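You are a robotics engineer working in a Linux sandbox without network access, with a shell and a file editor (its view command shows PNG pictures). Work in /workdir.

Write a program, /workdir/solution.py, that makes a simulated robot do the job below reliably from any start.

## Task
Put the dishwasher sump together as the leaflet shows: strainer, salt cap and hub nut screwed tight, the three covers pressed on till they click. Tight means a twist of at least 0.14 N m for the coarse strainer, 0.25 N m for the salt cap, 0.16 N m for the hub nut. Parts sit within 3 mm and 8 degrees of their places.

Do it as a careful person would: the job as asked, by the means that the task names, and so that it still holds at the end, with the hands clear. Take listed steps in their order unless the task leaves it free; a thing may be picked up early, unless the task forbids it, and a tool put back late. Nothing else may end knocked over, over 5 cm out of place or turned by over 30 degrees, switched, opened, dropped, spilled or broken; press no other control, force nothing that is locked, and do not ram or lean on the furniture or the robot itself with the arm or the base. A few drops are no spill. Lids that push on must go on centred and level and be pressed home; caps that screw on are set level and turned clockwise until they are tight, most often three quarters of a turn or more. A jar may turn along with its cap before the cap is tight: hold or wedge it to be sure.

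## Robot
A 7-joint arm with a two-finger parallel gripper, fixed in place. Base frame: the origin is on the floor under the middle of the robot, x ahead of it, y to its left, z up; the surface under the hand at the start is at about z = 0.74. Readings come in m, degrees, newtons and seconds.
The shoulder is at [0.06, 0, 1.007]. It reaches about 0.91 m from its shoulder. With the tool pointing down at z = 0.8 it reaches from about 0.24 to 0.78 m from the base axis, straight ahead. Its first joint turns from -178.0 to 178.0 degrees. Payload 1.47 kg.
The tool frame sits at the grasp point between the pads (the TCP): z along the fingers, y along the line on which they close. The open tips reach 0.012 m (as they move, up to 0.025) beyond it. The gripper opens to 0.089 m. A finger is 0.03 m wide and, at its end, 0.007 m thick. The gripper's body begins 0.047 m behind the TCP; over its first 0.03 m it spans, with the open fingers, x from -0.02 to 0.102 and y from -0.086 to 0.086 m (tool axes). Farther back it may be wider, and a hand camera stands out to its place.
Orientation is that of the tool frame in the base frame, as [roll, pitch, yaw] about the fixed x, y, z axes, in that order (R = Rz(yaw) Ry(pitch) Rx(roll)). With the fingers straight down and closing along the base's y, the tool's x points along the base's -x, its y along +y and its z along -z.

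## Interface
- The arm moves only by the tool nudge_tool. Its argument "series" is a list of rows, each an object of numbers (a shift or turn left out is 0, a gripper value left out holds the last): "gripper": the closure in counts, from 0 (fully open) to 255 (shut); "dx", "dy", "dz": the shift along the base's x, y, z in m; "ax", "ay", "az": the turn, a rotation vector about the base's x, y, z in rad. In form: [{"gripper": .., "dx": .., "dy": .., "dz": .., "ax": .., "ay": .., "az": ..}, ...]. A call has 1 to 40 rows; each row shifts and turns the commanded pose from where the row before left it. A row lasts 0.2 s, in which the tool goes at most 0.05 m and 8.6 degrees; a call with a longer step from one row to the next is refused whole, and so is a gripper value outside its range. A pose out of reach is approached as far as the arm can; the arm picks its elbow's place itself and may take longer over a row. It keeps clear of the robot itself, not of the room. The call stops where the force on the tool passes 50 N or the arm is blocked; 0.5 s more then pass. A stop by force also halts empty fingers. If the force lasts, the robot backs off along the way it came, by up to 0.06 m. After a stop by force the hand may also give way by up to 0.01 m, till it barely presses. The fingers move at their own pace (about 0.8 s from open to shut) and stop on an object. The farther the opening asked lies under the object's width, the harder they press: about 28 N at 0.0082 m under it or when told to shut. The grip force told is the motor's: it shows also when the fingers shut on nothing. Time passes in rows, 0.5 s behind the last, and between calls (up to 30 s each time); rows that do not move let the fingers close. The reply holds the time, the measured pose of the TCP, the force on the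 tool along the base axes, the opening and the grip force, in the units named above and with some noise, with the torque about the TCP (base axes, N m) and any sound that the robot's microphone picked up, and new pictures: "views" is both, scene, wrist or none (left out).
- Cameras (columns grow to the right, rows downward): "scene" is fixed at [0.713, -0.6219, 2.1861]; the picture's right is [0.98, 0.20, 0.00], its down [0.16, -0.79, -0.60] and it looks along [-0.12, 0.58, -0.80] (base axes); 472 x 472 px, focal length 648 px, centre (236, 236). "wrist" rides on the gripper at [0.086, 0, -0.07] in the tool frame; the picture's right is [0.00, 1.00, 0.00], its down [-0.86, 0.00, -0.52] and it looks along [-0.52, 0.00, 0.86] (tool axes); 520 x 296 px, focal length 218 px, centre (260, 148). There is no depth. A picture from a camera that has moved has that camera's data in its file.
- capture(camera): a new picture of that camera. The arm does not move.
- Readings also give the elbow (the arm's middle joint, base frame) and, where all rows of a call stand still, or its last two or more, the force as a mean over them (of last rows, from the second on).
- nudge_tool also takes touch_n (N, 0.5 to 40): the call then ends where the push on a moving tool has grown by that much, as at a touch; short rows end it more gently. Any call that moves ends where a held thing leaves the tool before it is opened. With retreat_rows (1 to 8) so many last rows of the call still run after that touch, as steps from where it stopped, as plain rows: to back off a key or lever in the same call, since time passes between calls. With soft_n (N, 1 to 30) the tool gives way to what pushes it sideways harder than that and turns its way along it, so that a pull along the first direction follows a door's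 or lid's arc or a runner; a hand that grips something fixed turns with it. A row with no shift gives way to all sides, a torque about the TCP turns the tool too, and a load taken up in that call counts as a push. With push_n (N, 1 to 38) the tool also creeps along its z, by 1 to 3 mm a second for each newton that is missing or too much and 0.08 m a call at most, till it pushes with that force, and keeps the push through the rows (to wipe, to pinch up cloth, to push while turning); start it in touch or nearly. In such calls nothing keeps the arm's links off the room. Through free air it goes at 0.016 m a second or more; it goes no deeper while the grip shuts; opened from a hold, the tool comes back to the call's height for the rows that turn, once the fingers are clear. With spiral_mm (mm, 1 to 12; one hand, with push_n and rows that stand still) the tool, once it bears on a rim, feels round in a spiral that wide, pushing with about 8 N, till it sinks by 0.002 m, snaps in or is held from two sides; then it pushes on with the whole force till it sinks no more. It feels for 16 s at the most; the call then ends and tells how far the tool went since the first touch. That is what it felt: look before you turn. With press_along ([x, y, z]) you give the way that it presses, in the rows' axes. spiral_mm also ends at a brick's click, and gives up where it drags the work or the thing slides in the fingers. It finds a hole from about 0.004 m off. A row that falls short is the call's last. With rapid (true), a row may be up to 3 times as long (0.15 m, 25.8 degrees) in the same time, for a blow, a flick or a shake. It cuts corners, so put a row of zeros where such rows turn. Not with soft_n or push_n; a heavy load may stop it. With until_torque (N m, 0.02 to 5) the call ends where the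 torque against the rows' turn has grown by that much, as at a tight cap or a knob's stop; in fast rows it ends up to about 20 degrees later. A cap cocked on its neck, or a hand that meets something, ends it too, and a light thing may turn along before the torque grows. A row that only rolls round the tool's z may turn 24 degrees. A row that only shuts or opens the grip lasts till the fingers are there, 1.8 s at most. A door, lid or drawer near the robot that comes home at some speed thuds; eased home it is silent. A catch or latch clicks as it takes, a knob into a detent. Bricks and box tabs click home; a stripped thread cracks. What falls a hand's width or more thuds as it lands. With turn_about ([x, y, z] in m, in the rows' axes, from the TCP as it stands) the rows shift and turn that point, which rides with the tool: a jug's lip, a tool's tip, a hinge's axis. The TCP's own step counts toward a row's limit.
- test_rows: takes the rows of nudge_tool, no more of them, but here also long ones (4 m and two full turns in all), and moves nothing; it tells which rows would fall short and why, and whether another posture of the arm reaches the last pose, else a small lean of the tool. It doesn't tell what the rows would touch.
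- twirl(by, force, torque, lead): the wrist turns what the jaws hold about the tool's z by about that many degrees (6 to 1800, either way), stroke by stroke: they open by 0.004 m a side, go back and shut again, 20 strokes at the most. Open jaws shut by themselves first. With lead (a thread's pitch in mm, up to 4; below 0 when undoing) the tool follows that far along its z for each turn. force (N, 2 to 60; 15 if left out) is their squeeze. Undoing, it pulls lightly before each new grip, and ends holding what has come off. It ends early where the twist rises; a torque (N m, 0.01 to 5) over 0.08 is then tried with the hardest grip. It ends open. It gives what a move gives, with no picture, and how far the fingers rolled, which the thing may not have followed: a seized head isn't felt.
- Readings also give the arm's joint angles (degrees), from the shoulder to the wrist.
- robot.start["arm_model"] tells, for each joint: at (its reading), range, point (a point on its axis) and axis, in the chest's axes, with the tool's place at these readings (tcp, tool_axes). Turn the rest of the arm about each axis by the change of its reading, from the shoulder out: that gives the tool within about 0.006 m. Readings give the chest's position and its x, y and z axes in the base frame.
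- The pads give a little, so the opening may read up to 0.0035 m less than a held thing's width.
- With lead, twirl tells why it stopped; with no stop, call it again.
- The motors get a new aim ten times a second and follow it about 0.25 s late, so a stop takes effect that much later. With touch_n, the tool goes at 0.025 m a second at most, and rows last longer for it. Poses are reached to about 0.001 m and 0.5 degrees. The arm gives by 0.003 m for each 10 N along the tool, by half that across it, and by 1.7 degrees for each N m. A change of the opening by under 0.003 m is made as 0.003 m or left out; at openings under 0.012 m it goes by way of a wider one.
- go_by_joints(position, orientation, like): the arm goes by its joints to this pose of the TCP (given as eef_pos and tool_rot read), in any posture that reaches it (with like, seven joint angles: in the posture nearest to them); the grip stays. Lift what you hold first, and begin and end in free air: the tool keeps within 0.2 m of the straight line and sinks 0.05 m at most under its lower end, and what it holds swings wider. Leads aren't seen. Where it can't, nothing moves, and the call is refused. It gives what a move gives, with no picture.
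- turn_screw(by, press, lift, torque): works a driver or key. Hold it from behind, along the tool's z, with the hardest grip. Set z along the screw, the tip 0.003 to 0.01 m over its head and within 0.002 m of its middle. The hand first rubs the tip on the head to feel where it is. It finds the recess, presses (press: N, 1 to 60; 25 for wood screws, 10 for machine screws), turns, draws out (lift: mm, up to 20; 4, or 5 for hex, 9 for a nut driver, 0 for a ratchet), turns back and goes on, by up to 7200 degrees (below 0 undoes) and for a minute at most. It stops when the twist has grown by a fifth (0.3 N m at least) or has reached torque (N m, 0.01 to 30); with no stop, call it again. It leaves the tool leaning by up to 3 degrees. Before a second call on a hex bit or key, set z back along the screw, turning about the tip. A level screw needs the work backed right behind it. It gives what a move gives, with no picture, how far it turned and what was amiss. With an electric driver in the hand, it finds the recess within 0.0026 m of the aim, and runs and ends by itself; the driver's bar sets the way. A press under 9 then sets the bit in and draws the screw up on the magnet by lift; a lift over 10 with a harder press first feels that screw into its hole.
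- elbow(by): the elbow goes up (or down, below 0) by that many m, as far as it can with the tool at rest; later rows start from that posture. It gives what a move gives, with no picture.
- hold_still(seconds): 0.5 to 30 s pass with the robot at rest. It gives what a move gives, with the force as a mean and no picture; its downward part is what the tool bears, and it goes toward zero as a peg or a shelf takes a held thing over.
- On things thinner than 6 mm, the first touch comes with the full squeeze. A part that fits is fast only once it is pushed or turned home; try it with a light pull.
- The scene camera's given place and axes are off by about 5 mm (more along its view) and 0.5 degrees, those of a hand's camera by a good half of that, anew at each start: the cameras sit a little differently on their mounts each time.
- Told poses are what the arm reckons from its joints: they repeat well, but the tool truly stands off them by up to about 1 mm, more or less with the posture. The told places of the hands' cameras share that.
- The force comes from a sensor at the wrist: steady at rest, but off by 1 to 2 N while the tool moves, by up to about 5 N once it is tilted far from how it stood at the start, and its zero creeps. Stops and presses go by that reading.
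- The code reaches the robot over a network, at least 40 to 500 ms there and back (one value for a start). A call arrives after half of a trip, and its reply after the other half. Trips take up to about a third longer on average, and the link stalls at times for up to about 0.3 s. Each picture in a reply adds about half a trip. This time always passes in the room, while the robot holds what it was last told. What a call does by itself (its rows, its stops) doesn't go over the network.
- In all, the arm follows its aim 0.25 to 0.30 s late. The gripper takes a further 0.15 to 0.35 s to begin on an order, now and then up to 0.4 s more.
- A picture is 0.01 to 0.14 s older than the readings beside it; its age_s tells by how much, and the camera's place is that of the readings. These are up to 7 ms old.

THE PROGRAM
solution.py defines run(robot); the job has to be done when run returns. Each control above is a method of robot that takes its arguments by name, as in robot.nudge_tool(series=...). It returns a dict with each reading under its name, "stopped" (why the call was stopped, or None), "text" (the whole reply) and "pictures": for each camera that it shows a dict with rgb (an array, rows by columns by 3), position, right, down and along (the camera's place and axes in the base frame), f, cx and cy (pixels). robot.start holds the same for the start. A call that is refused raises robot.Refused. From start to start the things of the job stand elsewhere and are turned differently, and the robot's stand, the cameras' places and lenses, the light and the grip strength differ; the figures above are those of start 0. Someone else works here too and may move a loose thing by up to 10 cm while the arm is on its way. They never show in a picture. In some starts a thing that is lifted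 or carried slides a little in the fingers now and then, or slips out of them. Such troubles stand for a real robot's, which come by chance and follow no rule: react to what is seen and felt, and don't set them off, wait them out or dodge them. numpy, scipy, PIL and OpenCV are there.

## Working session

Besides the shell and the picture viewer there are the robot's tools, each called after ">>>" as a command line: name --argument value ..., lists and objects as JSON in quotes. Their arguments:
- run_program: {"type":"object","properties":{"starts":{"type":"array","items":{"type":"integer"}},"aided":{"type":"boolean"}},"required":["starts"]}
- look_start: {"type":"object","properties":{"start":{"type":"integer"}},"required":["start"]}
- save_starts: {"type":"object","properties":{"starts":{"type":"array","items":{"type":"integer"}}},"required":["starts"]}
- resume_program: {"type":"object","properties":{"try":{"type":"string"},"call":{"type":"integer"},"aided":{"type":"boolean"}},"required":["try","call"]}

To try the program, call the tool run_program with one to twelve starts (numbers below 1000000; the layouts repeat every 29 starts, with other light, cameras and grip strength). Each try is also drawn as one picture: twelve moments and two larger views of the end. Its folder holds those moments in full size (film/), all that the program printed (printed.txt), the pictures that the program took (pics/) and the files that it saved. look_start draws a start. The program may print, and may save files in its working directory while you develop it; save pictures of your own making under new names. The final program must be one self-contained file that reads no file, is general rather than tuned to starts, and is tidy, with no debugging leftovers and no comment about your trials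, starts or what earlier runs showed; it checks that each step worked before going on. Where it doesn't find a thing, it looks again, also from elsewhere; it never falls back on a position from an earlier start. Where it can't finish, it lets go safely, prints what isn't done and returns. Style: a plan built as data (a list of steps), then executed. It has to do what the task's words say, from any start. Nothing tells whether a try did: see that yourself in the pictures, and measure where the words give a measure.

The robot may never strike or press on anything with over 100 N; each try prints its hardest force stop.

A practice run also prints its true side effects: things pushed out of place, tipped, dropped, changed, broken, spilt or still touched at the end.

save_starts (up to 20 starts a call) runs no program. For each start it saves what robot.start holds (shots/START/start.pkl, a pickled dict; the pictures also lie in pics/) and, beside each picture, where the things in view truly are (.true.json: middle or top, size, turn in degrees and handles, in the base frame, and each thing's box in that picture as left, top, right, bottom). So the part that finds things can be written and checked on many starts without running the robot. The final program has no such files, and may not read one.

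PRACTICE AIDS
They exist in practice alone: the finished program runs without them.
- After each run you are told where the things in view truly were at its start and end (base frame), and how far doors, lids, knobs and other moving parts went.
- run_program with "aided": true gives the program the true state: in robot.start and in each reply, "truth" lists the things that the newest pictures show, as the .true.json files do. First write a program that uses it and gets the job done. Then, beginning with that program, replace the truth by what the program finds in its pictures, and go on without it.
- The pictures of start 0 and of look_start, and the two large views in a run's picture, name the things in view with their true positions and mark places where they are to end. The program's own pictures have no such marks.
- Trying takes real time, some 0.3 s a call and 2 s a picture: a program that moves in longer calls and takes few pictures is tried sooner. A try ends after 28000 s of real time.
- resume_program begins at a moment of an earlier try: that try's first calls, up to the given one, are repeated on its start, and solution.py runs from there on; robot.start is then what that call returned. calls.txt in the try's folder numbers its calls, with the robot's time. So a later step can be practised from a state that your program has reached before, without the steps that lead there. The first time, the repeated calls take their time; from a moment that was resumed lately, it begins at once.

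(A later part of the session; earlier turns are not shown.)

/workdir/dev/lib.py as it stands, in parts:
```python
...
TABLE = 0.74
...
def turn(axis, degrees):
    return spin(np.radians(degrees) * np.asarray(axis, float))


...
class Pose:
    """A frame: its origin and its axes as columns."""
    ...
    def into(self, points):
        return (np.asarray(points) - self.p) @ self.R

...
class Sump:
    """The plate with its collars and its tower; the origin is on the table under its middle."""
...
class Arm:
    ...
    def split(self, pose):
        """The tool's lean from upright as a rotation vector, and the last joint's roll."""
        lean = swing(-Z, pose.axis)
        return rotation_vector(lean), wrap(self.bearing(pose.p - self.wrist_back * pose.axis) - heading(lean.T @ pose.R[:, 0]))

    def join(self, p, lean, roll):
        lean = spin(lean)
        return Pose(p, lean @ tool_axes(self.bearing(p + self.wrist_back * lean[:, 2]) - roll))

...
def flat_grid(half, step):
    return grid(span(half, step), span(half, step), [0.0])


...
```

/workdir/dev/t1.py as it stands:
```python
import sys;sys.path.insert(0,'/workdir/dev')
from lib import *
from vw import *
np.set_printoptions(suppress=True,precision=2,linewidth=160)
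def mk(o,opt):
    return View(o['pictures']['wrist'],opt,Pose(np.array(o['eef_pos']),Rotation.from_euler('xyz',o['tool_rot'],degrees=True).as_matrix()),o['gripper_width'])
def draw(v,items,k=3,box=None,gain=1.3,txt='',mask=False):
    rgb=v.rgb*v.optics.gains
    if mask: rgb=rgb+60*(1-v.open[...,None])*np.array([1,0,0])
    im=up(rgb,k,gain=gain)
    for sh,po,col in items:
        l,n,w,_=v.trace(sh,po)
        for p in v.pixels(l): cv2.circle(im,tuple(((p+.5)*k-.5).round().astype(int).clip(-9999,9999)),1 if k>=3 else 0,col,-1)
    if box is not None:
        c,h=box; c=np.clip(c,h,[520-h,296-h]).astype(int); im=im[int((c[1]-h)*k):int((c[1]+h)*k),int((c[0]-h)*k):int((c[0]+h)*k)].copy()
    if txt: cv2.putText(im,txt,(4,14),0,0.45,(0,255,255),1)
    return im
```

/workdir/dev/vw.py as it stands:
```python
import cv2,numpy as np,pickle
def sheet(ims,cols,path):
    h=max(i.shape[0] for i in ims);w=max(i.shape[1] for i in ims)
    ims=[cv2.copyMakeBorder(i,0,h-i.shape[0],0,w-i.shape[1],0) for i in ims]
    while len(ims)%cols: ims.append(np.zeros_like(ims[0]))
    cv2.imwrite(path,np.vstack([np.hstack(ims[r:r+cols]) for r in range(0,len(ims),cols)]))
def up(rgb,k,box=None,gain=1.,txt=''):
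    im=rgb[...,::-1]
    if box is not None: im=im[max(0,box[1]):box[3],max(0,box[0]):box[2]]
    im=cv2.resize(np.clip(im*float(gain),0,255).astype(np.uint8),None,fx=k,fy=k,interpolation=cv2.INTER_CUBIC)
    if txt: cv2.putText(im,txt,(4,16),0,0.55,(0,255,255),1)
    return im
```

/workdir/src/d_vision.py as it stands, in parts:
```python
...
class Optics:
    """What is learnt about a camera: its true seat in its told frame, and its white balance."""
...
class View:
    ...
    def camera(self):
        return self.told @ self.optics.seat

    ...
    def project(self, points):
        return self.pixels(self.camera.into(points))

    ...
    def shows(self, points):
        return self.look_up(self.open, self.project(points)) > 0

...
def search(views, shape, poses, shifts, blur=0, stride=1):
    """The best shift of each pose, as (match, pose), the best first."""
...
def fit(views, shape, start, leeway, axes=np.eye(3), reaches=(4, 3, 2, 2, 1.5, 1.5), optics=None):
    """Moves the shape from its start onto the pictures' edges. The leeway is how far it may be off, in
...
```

View /workdir/start0/pics/000_scene.png

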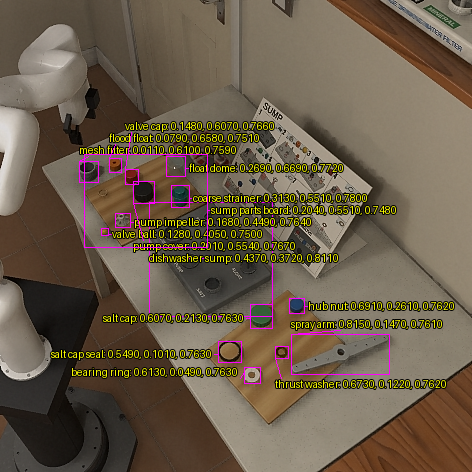

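```bash
cd /workdir && cat runs/007_start12/printed.txt; ls runs/007_start12; cat > dev/s1.py <<'E'
import sys;sys.path.insert(0,'/workdir/dev')
from t1 import *
L=pickle.load(open(sys.argv[1]+'/log.pkl','rb'))
ims=[]
for n,k,o in L:
    if 'wrist' in o.get('pictures',{}) and o.get('tag','').startswith(sys.argv[2]):
        ims.append(up(o['pictures']['wrist']['rgb'],1,txt=o['tag']))
sheet(ims,3,'v/a.png')
E
python dev/s1.py runs/007_start18 b:; python - <<'E'
import pickle
L=pickle.load(open('/workdir/runs/007_start18/log.pkl','rb'))
print(L[5][2]['text'])
print(L[5][2]['truth'])
E
```

```text
[7.5, -28.6, 0.2, 129.9, 0.0, 78.8, 0.1]
guess [0.51 0.35 0.78] True
sump [  0.2   -1.72 -69.05] -0.7075226210626653 [2.3  2.1  1.28] [ 0.23 -0.11  0.15] [0.68, 0.79, 0.77, 0.77]
short a:float dome None [-1.08 -1.71  2.17] [-65.7, -33.9, 139.9, 110.2, 131.8, 11.2, -111.5]
[-79.6, -63.6, 132.8, 47.8, 41.2, 81.4, 45.5]
calls.txt
film
film.png
log.pkl
pics
printed.txt
solution.py
clock: 24.1
eef_pos: [0.5557, 0.3235, 0.9531]
tool_rot: [-178.2, -6.9, 138.0]
contact_force: [-0.2, 0.0, 0.0]
ft_torque: [0.0, -0.03, 0.01]
gripper_width: 0.0041
grasp_force: 0.0
joint angles: [12.4, 29.6, 24.8, 81.5, -5.9, 74.7, -101.8]
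elbow: [0.2369, 0.0608, 1.2381]
joints allow a turn about the tool's z of: [290.0, -80.0]
chest position: [-0.0001, -0.0001, 1.0069]
chest axes: [[1.0, 0.0, 0.0], [0.0, 1.0, 0.0], [0.0, 0.0, 1.0]]
[{'name': 'dishwasher sump', 'centre': [0.548, 0.338, 0.811], 'size': [0.3, 0.21, 0.142], 'yaw': -45.0, 'tilt': 0, 'foot_top_z': [0.74, 0.882]}, {'name': 'valve ball', 'centre': [0.364, 0.414, 0.762], 'size': [0.02, 0.02, 0.02], 'yaw': -11.0, 'tilt': 0, 'foot_top_z': [0.752, 0.772]}, {'name': 'pump impeller', 'centre': [0.375, 0.269, 0.752], 'size': [0.04, 0.04, 0.024], 'yaw': 159.0, 'tilt': 0, 'foot_top_z': [0.74, 0.764]}, {'name': 'mesh filter', 'centre': [0.288, 0.693, 0.765], 'size': [0.05, 0.05, 0.038], 'yaw': 104.0, 'tilt': 16, 'foot_top_z': [0.737, 0.793]}, {'name': 'flood float', 'centre': [0.13, 0.51, 0.758], 'size': [0.036, 0.036, 0.022], 'yaw': -130.0, 'tilt': 32, 'foot_top_z': [0.737, 0.78]}, {'name': 'salt cap seal', 'centre': [0.63, 0.093, 0.763], 'size': [0.056, 0.056, 0.004], 'yaw': -45.0, 'tilt': 0, 'foot_top_z': [0.761, 0.765]}, {'name': 'bearing ring', 'centre': [0.689, 0.034, 0.763], 'size': [0.038, 0.038, 0.005], 'yaw': -45.0, 'tilt': 0, 'foot_top_z': [0.761, 0.766]}, {'name': 'spray arm', 'centre': [0.799, 0.003, 0.761], 'size': [0.256, 0.044, 0.018], 'yaw': 47.0, 'tilt': 0, 'foot_top_z': [0.752, 0.77]}, {'name': 'thrust washer', 'centre': [0.756, 0.101, 0.762], 'size': [0.03, 0.03, 0.003], 'yaw': -45.0, 'tilt': 0, 'foot_top_z': [0.761, 0.764]}, {'name': 'valve cap', 'centre': [0.265, 0.584, 0.766], 'size': [0.036, 0.036, 0.028], 'yaw': -46.0, 'tilt': 0, 'foot_top_z': [0.752, 0.78]}, {'name': 'pump cover', 'centre': [0.317, 0.53, 0.767], 'size': [0.057, 0.057, 0.031], 'yaw': -46.0, 'tilt': 0, 'foot_top_z': [0.752, 0.783]}, {'name': 'coarse strainer', 'centre':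 [0.353, 0.211, 0.763], 'size': [0.05, 0.05, 0.056], 'yaw': -168.0, 'tilt': 83, 'foot_top_z': [0.73, 0.796]}, {'name': 'float dome', 'centre': [0.165, 0.446, 0.76], 'size': [0.053, 0.053, 0.04], 'yaw': -146.0, 'tilt': 0, 'foot_top_z': [0.74, 0.78]}, {'name': 'salt cap', 'centre': [0.479, 0.142, 0.751], 'size': [0.056, 0.056, 0.022], 'yaw': 22.0, 'tilt': 0, 'foot_top_z': [0.74, 0.762]}, {'name': 'hub nut', 'centre': [0.823, 0.203, 0.762], 'size': [0.036, 0.036, 0.02], 'yaw': -28.0, 'tilt': 0, 'foot_top_z': [0.752, 0.772]}, {'name': 'sump leaflet', 'centre': [0.757, 0.528, 0.873], 'size': [0.42, 0.193, 0.265], 'yaw': -43.0, 'tilt': 0, 'foot_top_z': [0.74, 1.005]}]
```

View /workdir/v/a.png

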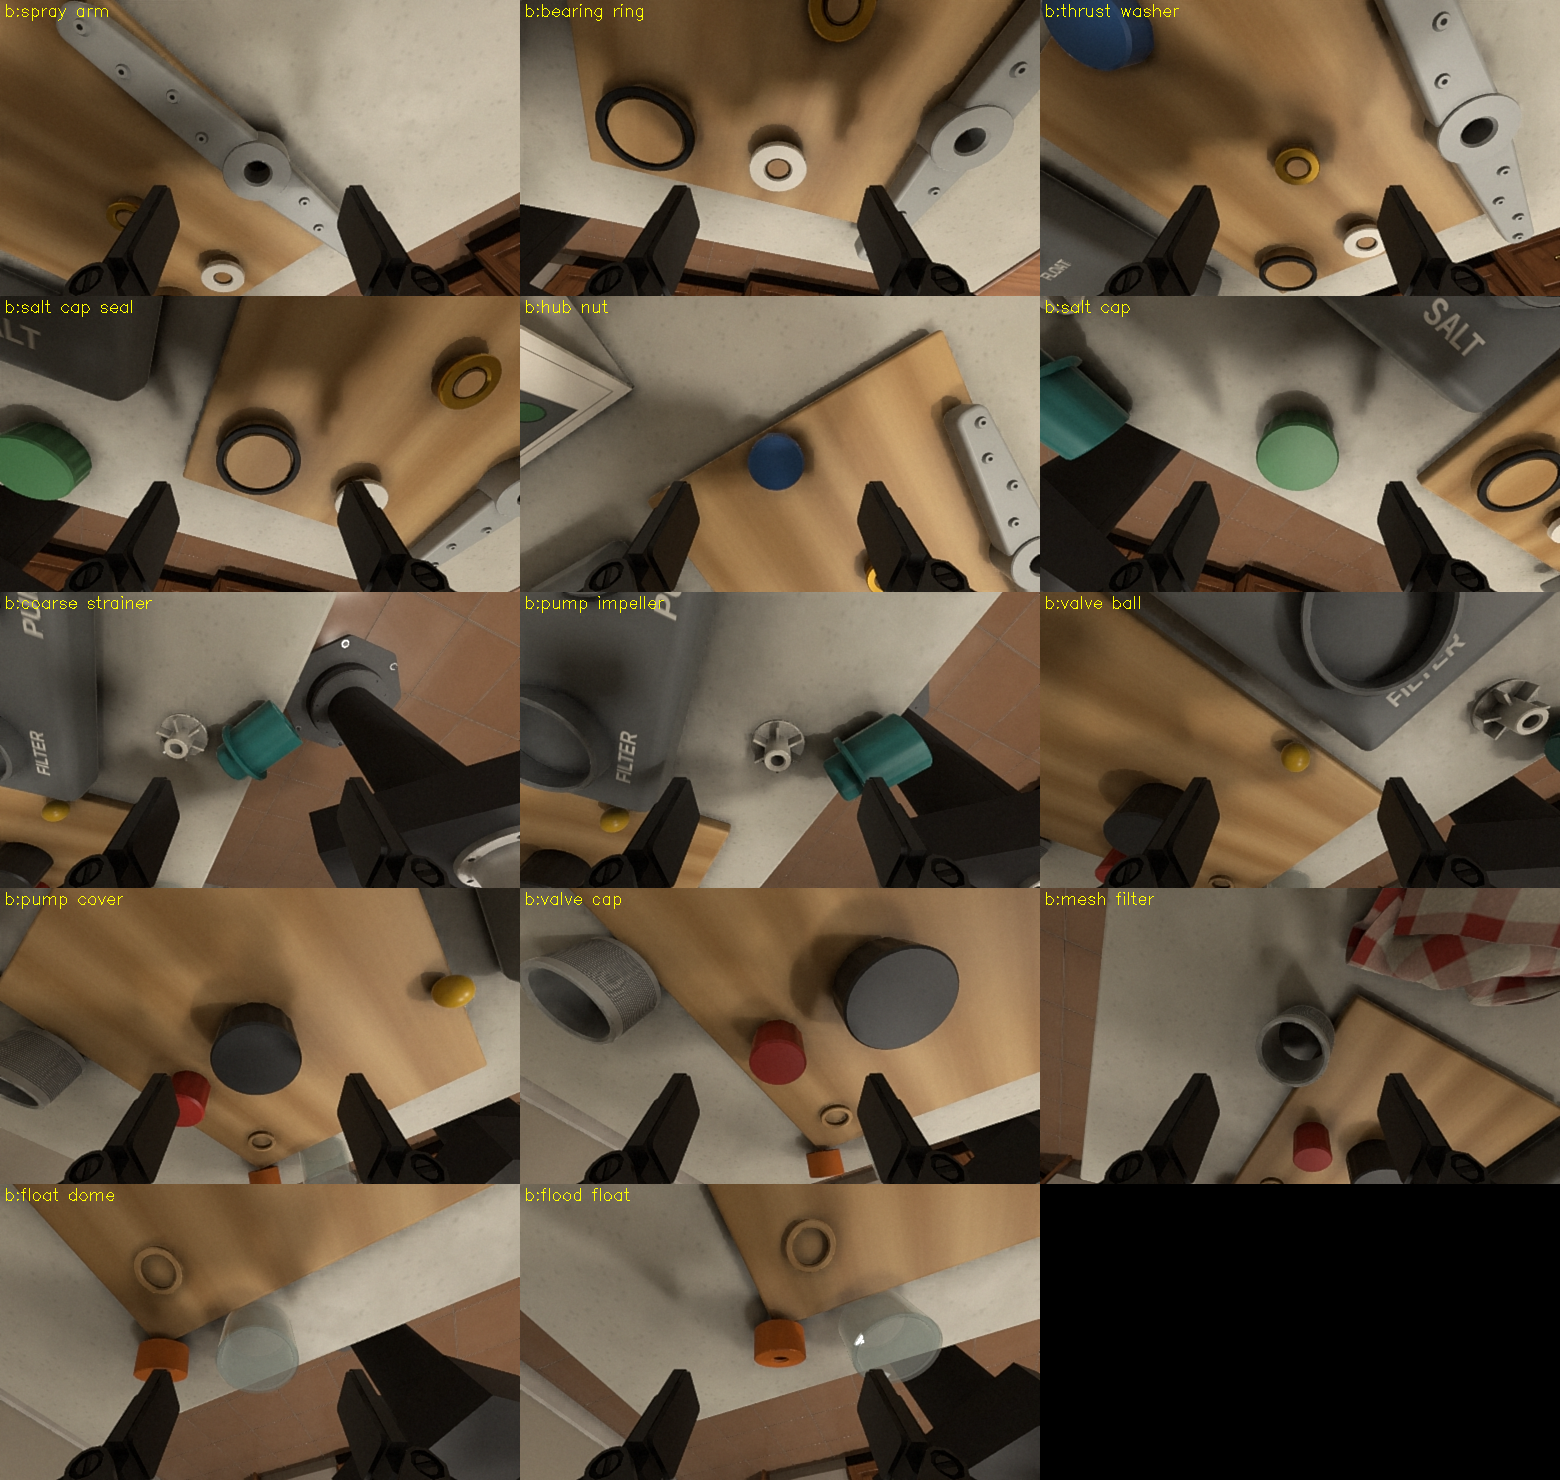

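```bash
cd /workdir && cat > dev/data.py <<'E'
import sys;sys.path.insert(0,'/workdir/dev')
from t1 import *
def load(run):
    """views by tag, calibrated"""
    L=pickle.load(open(f'/workdir/runs/{run}/log.pkl','rb'))
    if isinstance(L[0],tuple): L=[o for _,_,o in L]
    T={}
    for o in L: T.update({t['name']:t for t in o.get('truth',[])})
    opt=Optics(); V=[(o.get('tag',''),mk(o,opt)) for o in L if 'wrist' in o.get('pictures',{})]
    return L,T,opt,V
def calib(T,opt,views):
    S=T['dishwasher sump']; sump=Sump()
    p=Pose(np.array([*S['centre'][:2],TABLE]),turn(Z,S['yaw']))
    p=search(views[:1],sump,[p],flat_grid(.012,.002),1)[0][1]
    for k in range(1,len(views)+1):
        p=fit(views[:k],sump,p,(10,10,.3,0,0,5),optics=opt,reaches=(6,5,4,3,3,2,2,1.5,1.5))
    return p
E
python - <<'E'
import sys;sys.path.insert(0,'/workdir/dev')
from data import *
L,T,opt,V=load('005_start14')
print([t for t,_ in V])
for n,t in T.items(): print(t)
E
```

```text
['sump', 'sump', 'sump', 'sump', 'sump', 'filter', 'pump', 'salt', 'float', 'valve', 'tower', 'filter', 'pump', 'salt', 'float', 'valve', 'tower', 'filter', 'pump', 'salt', 'float', 'valve', 'tower', 'valve ball', 'pump impeller', 'pump impeller', 'mesh filter', 'mesh filter', 'flood float', 'flood float', 'salt cap seal', 'salt cap seal', 'bearing ring', 'bearing ring', 'spray arm', 'thrust washer', 'valve cap', 'pump cover', 'pump cover', 'coarse strainer', 'float dome', 'salt cap', 'salt cap', 'hub nut']
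{'name': 'dishwasher sump', 'centre': [0.512, 0.356, 0.811], 'size': [0.3, 0.21, 0.142], 'yaw': -45.0, 'tilt': 0, 'foot_top_z': [0.74, 0.882]}
{'name': 'valve ball', 'centre': [0.022, 0.653, 0.75], 'size': [0.02, 0.02, 0.02], 'yaw': 128.0, 'tilt': 47, 'foot_top_z': [0.735, 0.765]}
{'name': 'pump impeller', 'centre': [0.206, 0.405, 0.752], 'size': [0.04, 0.04, 0.024], 'yaw': 72.0, 'tilt': 0, 'foot_top_z': [0.74, 0.764]}
{'name': 'mesh filter', 'centre': [0.286, 0.355, 0.759], 'size': [0.05, 0.05, 0.038], 'yaw': 96.0, 'tilt': 0, 'foot_top_z': [0.74, 0.778]}
{'name': 'flood float', 'centre': [0.15, 0.506, 0.763], 'size': [0.036, 0.036, 0.022], 'yaw': -67.0, 'tilt': 0, 'foot_top_z': [0.752, 0.774]}
{'name': 'salt cap seal', 'centre': [0.613, 0.13, 0.763], 'size': [0.056, 0.056, 0.004], 'yaw': -47.0, 'tilt': 0, 'foot_top_z': [0.761, 0.765]}
{'name': 'bearing ring', 'centre': [0.669, 0.069, 0.763], 'size': [0.038, 0.038, 0.005], 'yaw': -47.0, 'tilt': 0, 'foot_top_z': [0.761, 0.766]}
{'name': 'spray arm', 'centre': [0.84, 0.023, 0.755], 'size': [0.256, 0.044, 0.018], 'yaw': 59.0, 'tilt': 8, 'foot_top_z': [0.737, 0.772]}
{'name': 'thrust washer', 'centre': [0.739, 0.134, 0.762], 'size': [0.03, 0.03, 0.003], 'yaw': -47.0, 'tilt': 0, 'foot_top_z': [0.761, 0.764]}
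{'name': 'valve cap', 'centre': [0.227, 0.623, 0.766], 'size': [0.036, 0.036, 0.028], 'yaw': -45.0, 'tilt': 0, 'foot_top_z': [0.752, 0.78]}
{'name': 'pump cover', 'centre': [0.28, 0.57, 0.767], 'size': [0.057, 0.057, 0.031], 'yaw': -45.0, 'tilt': 0, 'foot_top_z': [0.752, 0.783]}
{'name': 'coarse strainer', 'centre': [0.387, 0.615, 0.78], 'size': [0.05, 0.05, 0.056], 'yaw': 28.0, 'tilt': 0, 'foot_top_z': [0.752, 0.808]}
{'name': 'float dome', 'centre': [0.346, 0.645, 0.772], 'size': [0.053, 0.053, 0.04], 'yaw': -95.0, 'tilt': 0, 'foot_top_z': [0.752, 0.792]}
{'name': 'salt cap', 'centre': [0.431, 0.215, 0.751], 'size': [0.056, 0.056, 0.022], 'yaw': 126.0, 'tilt': 0, 'foot_top_z': [0.74, 0.762]}
{'name': 'hub nut', 'centre': [0.803, 0.214, 0.762], 'size': [0.036, 0.036, 0.02], 'yaw': 124.0, 'tilt': 0, 'foot_top_z': [0.752, 0.772]}
{'name': 'sump leaflet', 'centre': [0.731, 0.566, 0.873], 'size': [0.42, 0.193, 0.265], 'yaw': -39.0, 'tilt': 0, 'foot_top_z': [0.74, 1.005]}
{'name': 'sump parts board', 'centre': [0.283, 0.566, 0.748], 'size': [0.24, 0.28, 0.017], 'yaw': -45.0, 'tilt': 0, 'foot_top_z': [0.74, 0.757]}
{'name': 'spray arm board', 'centre': [0.734, 0.139, 0.752], 'size': [0.24, 0.28, 0.024], 'yaw': -47.0, 'tilt': 0, 'foot_top_z': [0.74, 0.764]}
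```

```bash
cd /workdir && cat stats_.py; python - <<'E'
import json,numpy as np,glob,pickle
for s in range(29):
    T={}
    for f in glob.glob(f'/workdir/shots/{s}/**/*.true.json',recursive=True):
        d=json.load(open(f))
        d=d if isinstance(d,list) else d.get('things',d)
        for t in d: T[t['name']]=t
    out=[]
    for n,t in T.items():
        if 'sump' in n or 'board' in n or 'towel' in n: continue
        r=np.hypot(t['centre'][0]-0.06,t['centre'][1])
        if t['tilt']>2 or r>0.72: out.append(f"{n.split()[-1]}:{t['tilt']}/{r:.2f}")
    print(s,len(T),' '.join(out))
E
```

```text
import json,pickle,numpy as np,collections
rows=collections.defaultdict(list)
for s in range(40):
    T={}
    for c in('scene','wrist'):
        for t in json.load(open(f'shots/{s}/pics/000_{c}.true.json'))['things']: T[t['name']]=t
    d=pickle.load(open(f'shots/{s}/start.pkl','rb'))
    S=T['dishwasher sump'];a=np.radians(S['yaw']);R=np.array([[np.cos(a),np.sin(a)],[-np.sin(a),np.cos(a)]])
    print(s,'sump',S['centre'],S['yaw'],'eef',d['eef_pos'],d['tool_rot'],'chest',d['chest position'],'rob in sump',np.round(R@(np.array([0.06,0])-S['centre'][:2]),2),len(T),d['pictures']['wrist']['f'],d['pictures']['wrist']['rgb'].shape, d['joint angles'])
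    for n,t in T.items():
        p=R@(np.array(t['centre'][:2])-S['centre'][:2])
        rows[n].append((s,*np.round(p,3),t['foot_top_z'],t['tilt'],(t['yaw']-S['yaw']+180)%360-180,t['size'],round(np.hypot(t['centre'][0]-.06,t['centre'][1]),2)))
for n,r in rows.items():
    if n=='dishwasher sump':continue
    print(n,len(r))
    print('  '+' | '.join(f"{x[0]}:({x[1]:.3f},{x[2]:.3f}) z{x[3][0]:.3f} r{x[7]}"+(f" T{x[4]}" if x[4] else '') for x in r if x[0]<29))
0 16 arm:0/0.77
1 14 impeller:19/0.42 arm:0/0.79 washer:0/0.78 cap:0/0.85 nut:0/0.82
2 16 
3 16 arm:5/0.76 nut:0/0.76
4 16 arm:4/0.78
5 15 float:39/0.47 arm:0/0.76 dome:19/0.31 cap:17/0.57 nut:33/0.67
6 16 ball:0/0.73 arm:5/0.72 dome:0/0.74 cap:21/0.72
7 16 arm:18/0.70 strainer:122/0.71
8 16 float:90/0.81 arm:9/0.82
9 15 filter:18/0.48 arm:15/0.70 dome:0/0.74 nut:0/0.73
10 16 impeller:23/0.56 filter:16/0.45 nut:0/0.82
11 16 filter:19/0.40 float:26/0.65 arm:15/0.70
12 15 arm:0/0.82 strainer:180/0.79
13 15 filter:26/0.39 arm:20/0.68 cap:16/0.50 nut:0/0.77
14 16 ball:47/0.65 arm:8/0.78 nut:0/0.77
15 16 filter:17/0.66 arm:0/0.80 dome:17/0.46 cap:0/0.74 nut:0/0.79
16 16 float:28/0.72 arm:5/0.73 cap:0/0.78
17 16 arm:0/0.85 nut:0/0.78
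18 16 filter:16/0.73 float:32/0.51 arm:0/0.74 strainer:83/0.36 nut:0/0.79
19 16 arm:8/0.76
20 16 impeller:19/0.70 arm:0/0.78 dome:25/0.58 nut:0/0.81
21 15 arm:4/0.78 cap:0/0.76
22 15 ball:93/0.62 filter:16/0.81 arm:0/0.83 nut:24/0.83
23 15 cap:0/0.73 nut:0/0.76
24 16 arm:5/0.83 cap:0/0.75
25 16 impeller:31/0.40 filter:16/0.35 arm:0/0.72 dome:15/0.69 nut:0/0.78
26 16 
27 16 arm:0/0.73 nut:0/0.76
28 15 arm:8/0.79 cap:0/0.73 nut:21/0.83
```

```bash
cd /workdir && cat > dev/s2.py <<'E'
import sys;sys.path.insert(0,'/workdir/dev')
from data import *
names=sys.argv[1].split(',')
ims=[]
for run in ('005_start14','007_start18','007_start12'):
    L,T,opt,V=load(run)
    sv=[v for t,v in V if t in('sump','find','cal')]
    p=calib(T,opt,sv)
    for name in names:
        c=np.array(T[name]['centre'])
        c_=[(np.linalg.norm(v.camera.p-c),i) for i,(t,v) in enumerate(V) if v.shows(c) and v.camera.into(c)[2]>0]
        for d,i in sorted(c_)[:2]:
            v=V[i][1]; ims.append((name,draw(v,[],k=4,box=(v.project(c),48),txt=f'{name} {run[-2:]} {d:.2f}')))
ims.sort(key=lambda x:names.index(x[0]))
sheet([i for _,i in ims],6 if 0 else 4,'v/a.png')
E
python dev/s2.py "pump impeller,mesh filter"; cp v/a.png v/b.png; python dev/s2.py "coarse strainer,float dome"
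```

```text
Traceback (most recent call last):
  File "/workdir/dev/s2.py", line 6, in <module>
    L,T,opt,V=load(run)
              ~~~~^^^^^
  File "/workdir/dev/data.py", line 9, in load
    opt=Optics(); V=[(o.get('tag',''),mk(o,opt)) for o in L if 'wrist' in o.get('pictures',{})]
                                      ~~^^^^^^^
  File "/workdir/dev/t1.py", line 6, in mk
    return View(o['pictures']['wrist'],opt,Pose(np.array(o['eef_pos']),Rotation.from_euler('xyz',o['tool_rot'],degrees=True).as_matrix()),o['gripper_width'])
                                                         ~^^^^^^^^^^^
KeyError: 'eef_pos'
Traceback (most recent call last):
  File "/workdir/dev/s2.py", line 6, in <module>
    L,T,opt,V=load(run)
              ~~~~^^^^^
  File "/workdir/dev/data.py", line 9, in load
    opt=Optics(); V=[(o.get('tag',''),mk(o,opt)) for o in L if 'wrist' in o.get('pictures',{})]
                                      ~~^^^^^^^
  File "/workdir/dev/t1.py", line 6, in mk
    return View(o['pictures']['wrist'],opt,Pose(np.array(o['eef_pos']),Rotation.from_euler('xyz',o['tool_rot'],degrees=True).as_matrix()),o['gripper_width'])
                                                         ~^^^^^^^^^^^
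KeyError: 'eef_pos'
```

View /workdir/v/b.png

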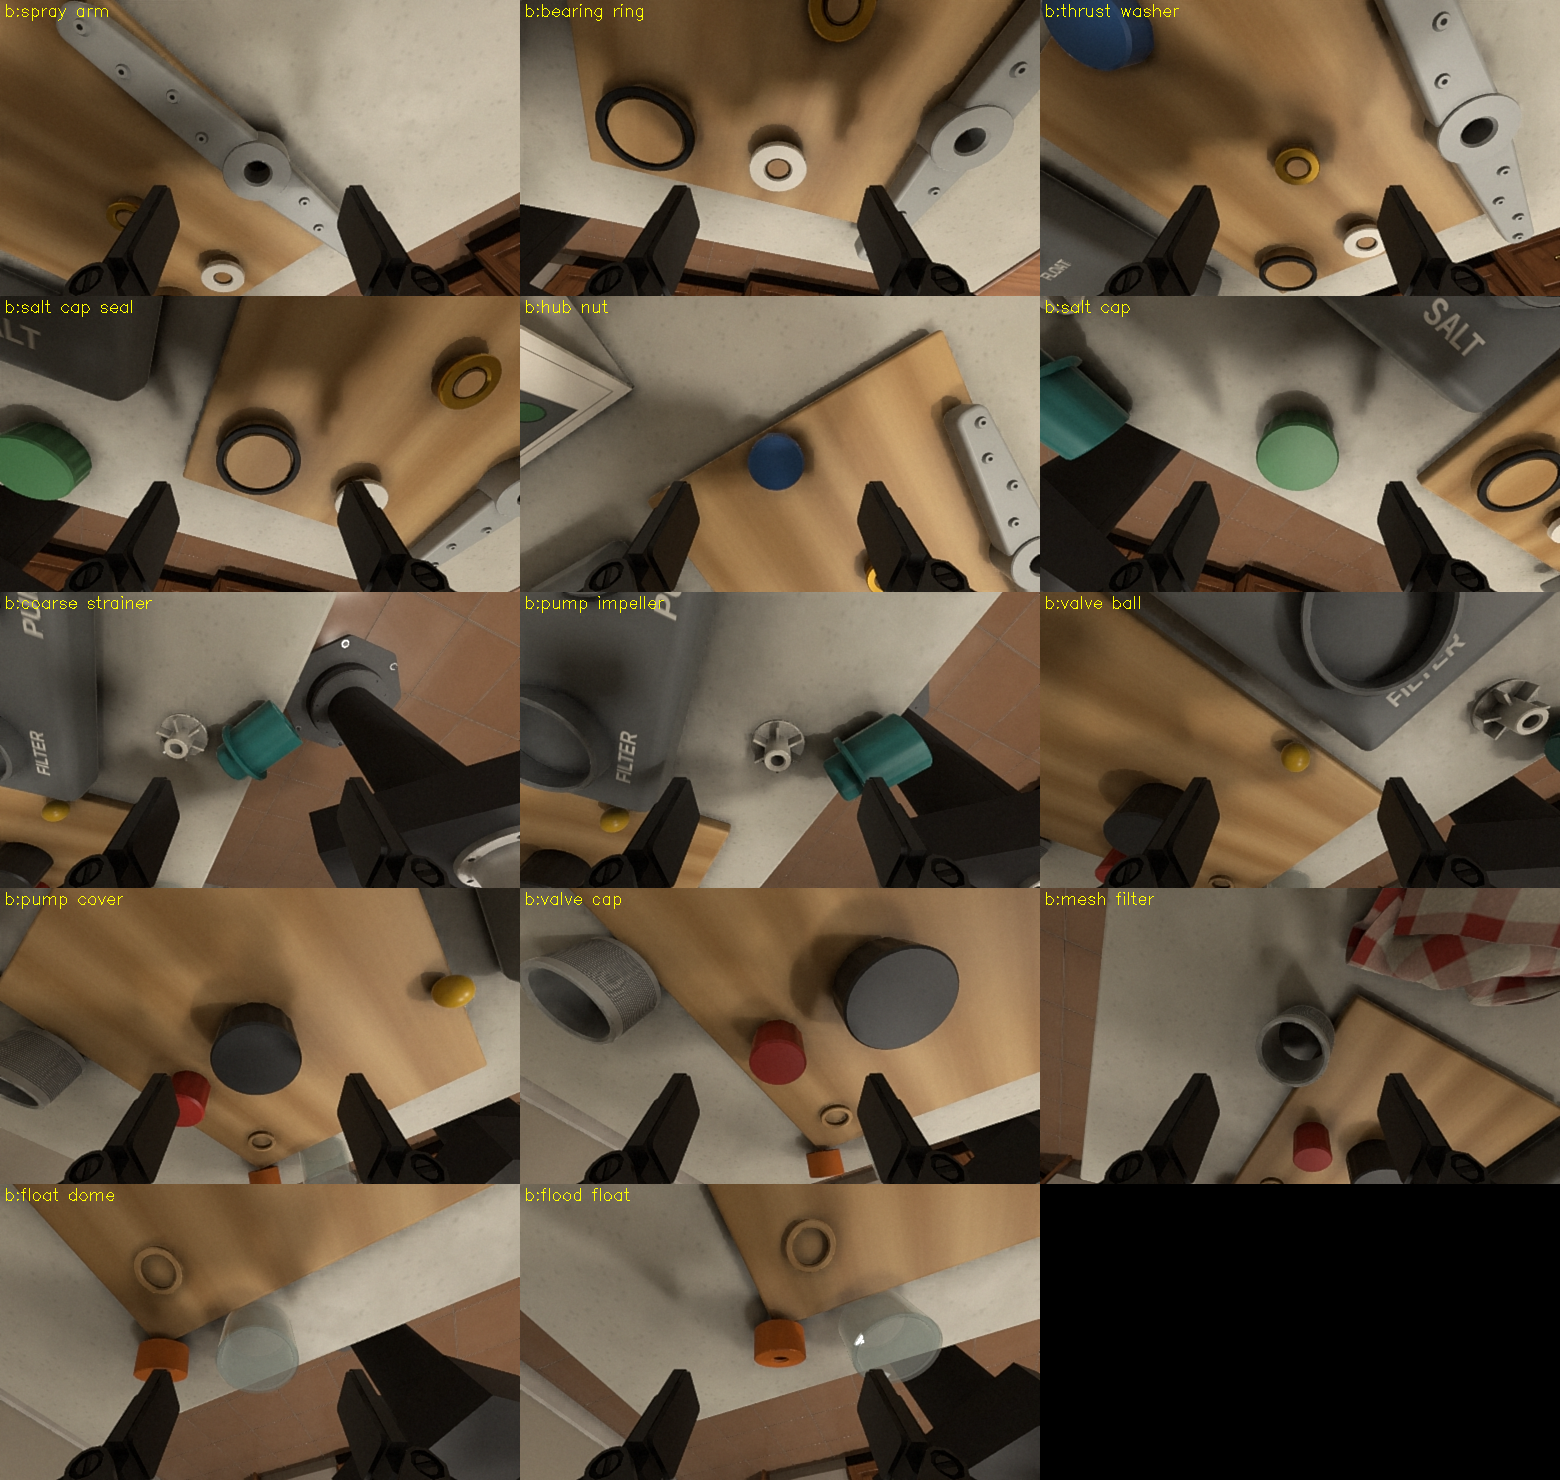

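View /workdir/v/a.png

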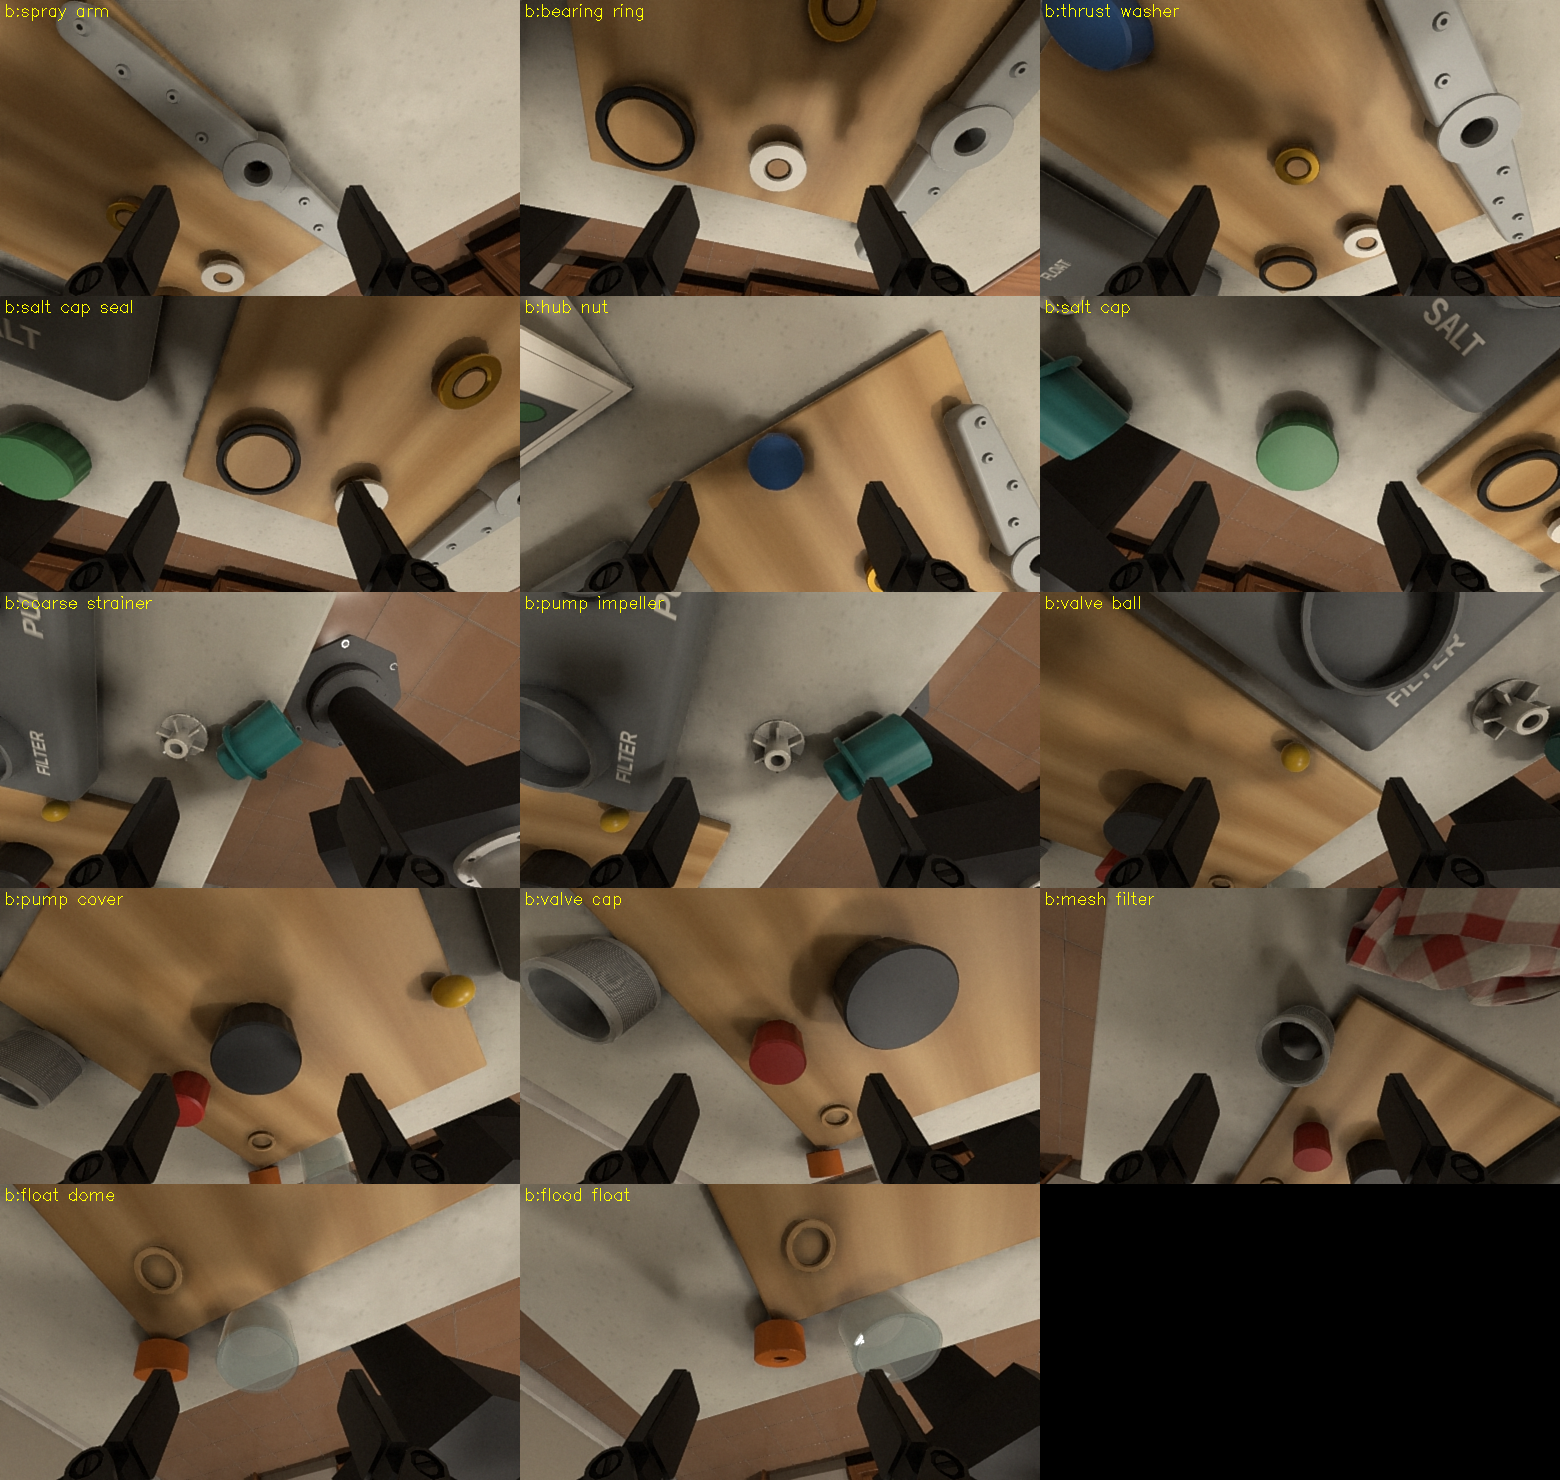

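```bash
cd /workdir && python - <<'E'
s=open('dev/data.py').read()
s=s.replace("    T={}\n","    T={}\n    for a,b in zip(L,L[1:]):\n        for k in ('eef_pos','tool_rot','gripper_width'): b.setdefault(k,a[k])\n")
open('dev/data.py','w').write(s)
s=open('dev/s2.py').read()
s=s.replace("k=4,box=(v.project(c),48)","k=3,box=(v.project(c),52)").replace("6 if 0 else 4","6")
open('dev/s2.py','w').write(s)
E
rm v/a.png; python dev/s2.py "pump impeller,mesh filter,coarse strainer,float dome"
```

```text
(no output)
```

View /workdir/v/a.png

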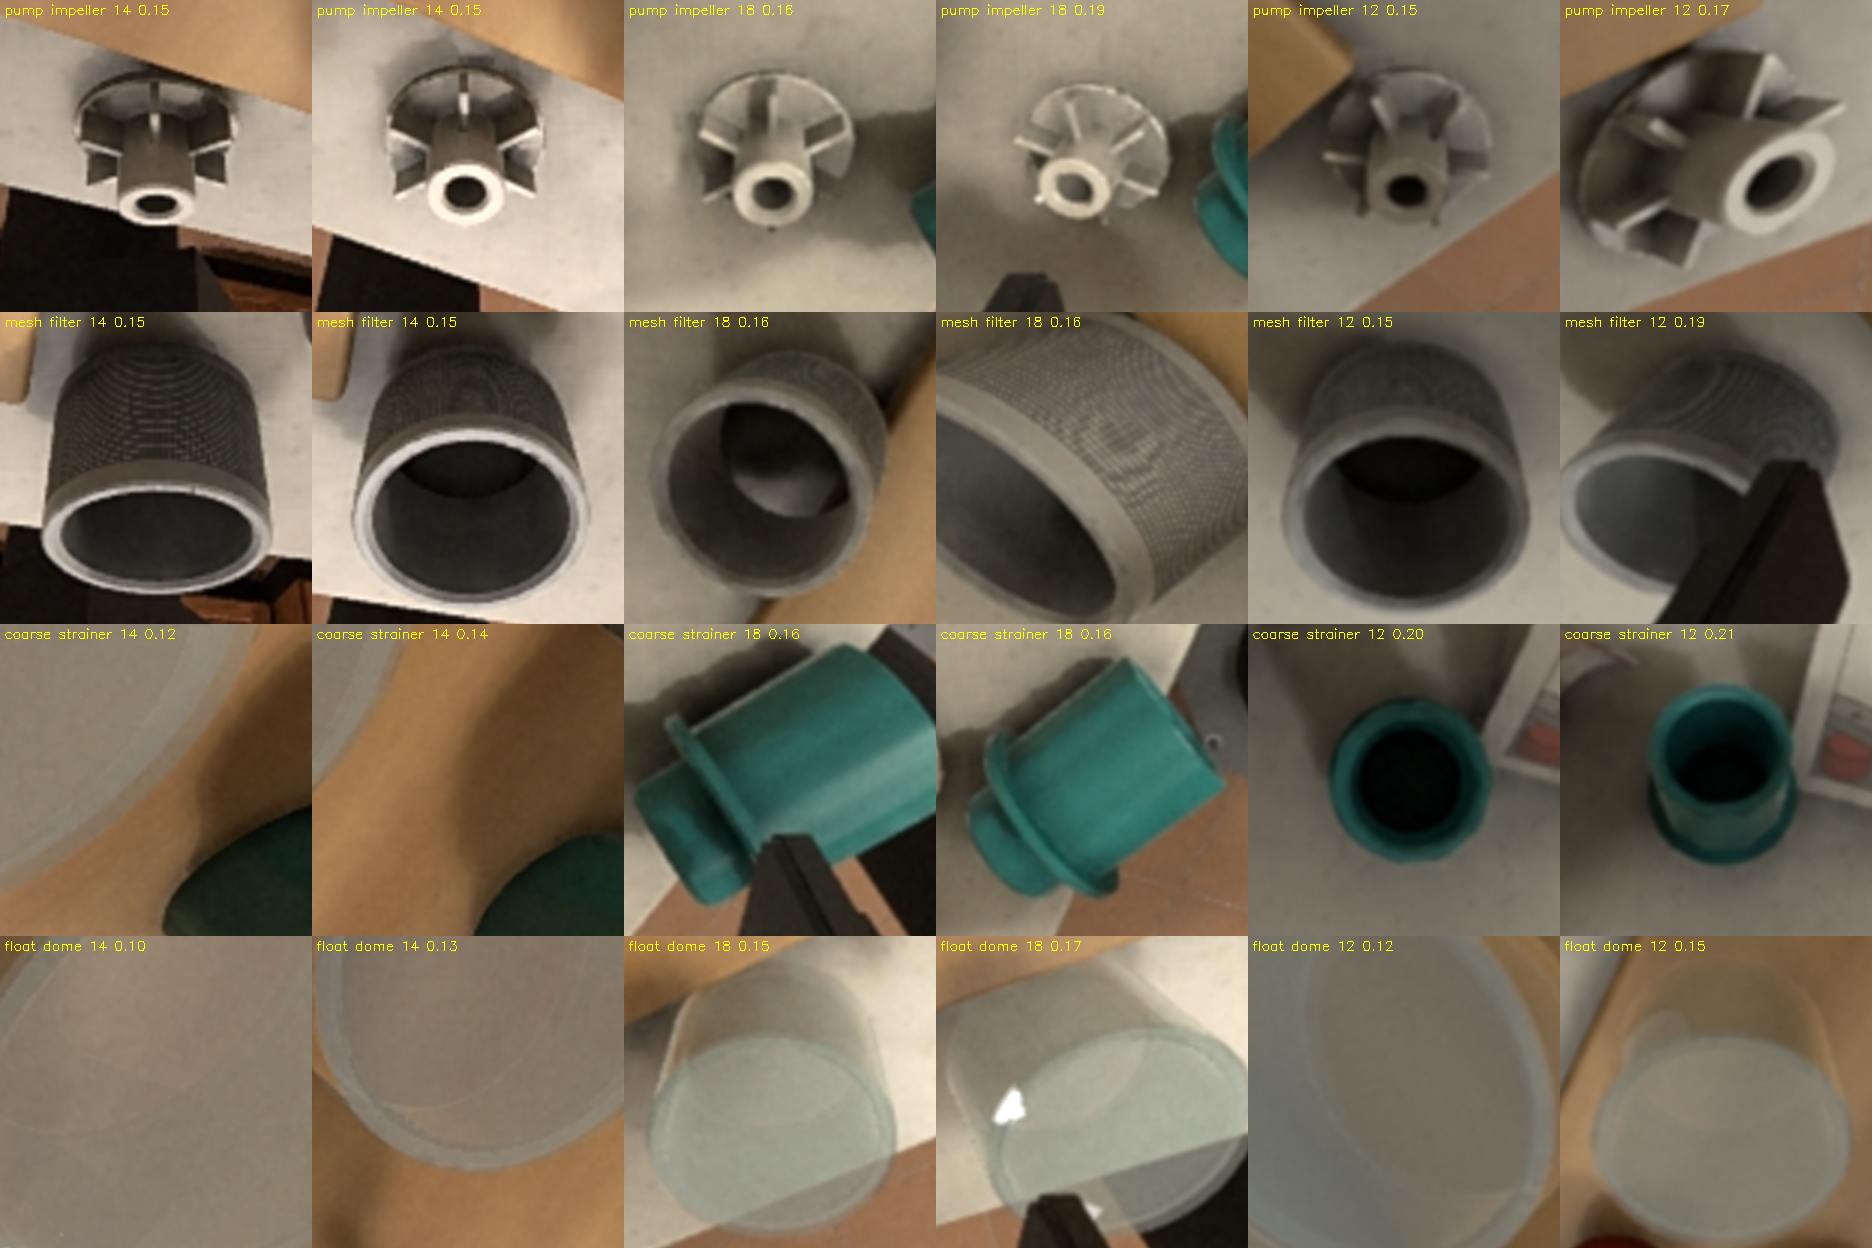

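```bash
cd /workdir && python - <<'E'
import pickle,numpy as np,json
d=pickle.load(open('shots/0/start.pkl','rb'))
m=d['arm_model']
for k,v in m.items(): print(k,v)
for s in range(29):
    T={}
    for c in('scene','wrist'):
        for t in json.load(open(f'shots/{s}/pics/000_{c}.true.json'))['things']: T[t['name']]=t
    t=T['spray arm'];c=t['centre']; b=np.degrees(np.arctan2(c[1],c[0]-.06))
    print(s,round(np.hypot(c[0]-.06,c[1]),2),int((t['yaw']-b+90)%180-90),t['tilt'],end=' | ')
E
head -30 runs/007_start18/calls.txt; tail -3 runs/007_start18/calls.txt
```

```text
at [85.94, 3.91, 0.3, 98.04, -0.04, 78.04, -93.74]
range [[-175.0, 175.0], [-116.0, 118.0], [-175.0, 175.0], [-3.0, 181.0], [-175.0, 175.0], [-95.0, 178.0], [-175.0, 175.0]]
point [[0.06, 0.0, 0.0], [0.06, 0.0, 0.0], [0.0614, 0.0199, 0.2923], [0.0648, 0.0722, 0.2887], [0.0879, 0.4226, 0.2936], [0.0879, 0.4226, 0.2936], [0.0928, 0.4984, 0.1966]]
axis [[0.0, 0.0, 1.0], [-0.9975, 0.0708, 0.0], [0.0048, 0.068, 0.9977], [-0.9979, 0.0655, 0.0004], [0.064, 0.9762, -0.2071], [-0.9979, 0.0654, -0.0003], [0.0003, 0.0, -1.0]]
slides [False, False, False, False, False, False, False]
tcp [0.0929, 0.4984, 0.0468]
tool_axes [[-1.0, 0.0001, -0.0003], [0.0001, 1.0, 0.0], [0.0003, 0.0, -1.0]]
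0 0.77 19 0 | 1 0.79 68 0 | 2 0.71 43 0 | 3 0.76 -80 5 | 4 0.78 -38 4 | 5 0.76 32 0 | 6 0.72 -86 5 | 7 0.7 36 18 | 8 0.82 67 9 | 9 0.7 28 15 | 10 0.71 40 0 | 11 0.7 30 15 | 12 0.82 43 0 | 13 0.68 28 20 | 14 0.78 57 8 | 15 0.8 44 0 | 16 0.73 -87 5 | 17 0.85 -59 0 | 18 0.74 46 0 | 19 0.76 63 8 | 20 0.78 31 0 | 21 0.78 -42 4 | 22 0.83 53 0 | 23 0.69 47 0 | 24 0.83 87 5 | 25 0.72 44 0 | 26 0.71 47 0 | 27 0.73 49 0 | 28 0.79 54 8 | 1 1.3 s nudge_tool
2 4.7 s go_by_joints
3 7.7 s nudge_tool
4 15.7 s nudge_tool
5 24.1 s nudge_tool
6 24.3 s capture
7 29.3 s nudge_tool
8 32.2 s nudge_tool
9 35.0 s nudge_tool
10 37.6 s nudge_tool
11 42.2 s nudge_tool
12 45.0 s nudge_tool
13 47.5 s nudge_tool
14 51.4 s nudge_tool
15 54.3 s nudge_tool
16 56.0 s nudge_tool
17 58.8 s nudge_tool
18 62.3 s nudge_tool
19 63.9 s nudge_tool
20 68.4 s nudge_tool
21 71.6 s nudge_tool
22 73.2 s nudge_tool
23 76.2 s nudge_tool
24 79.8 s nudge_tool
25 81.4 s nudge_tool
26 85.5 s nudge_tool
27 88.1 s nudge_tool
28 89.7 s nudge_tool
29 93.6 s nudge_tool
30 97.1 s nudge_tool
53 175.0 s nudge_tool
54 178.6 s nudge_tool
55 180.2 s nudge_tool
```

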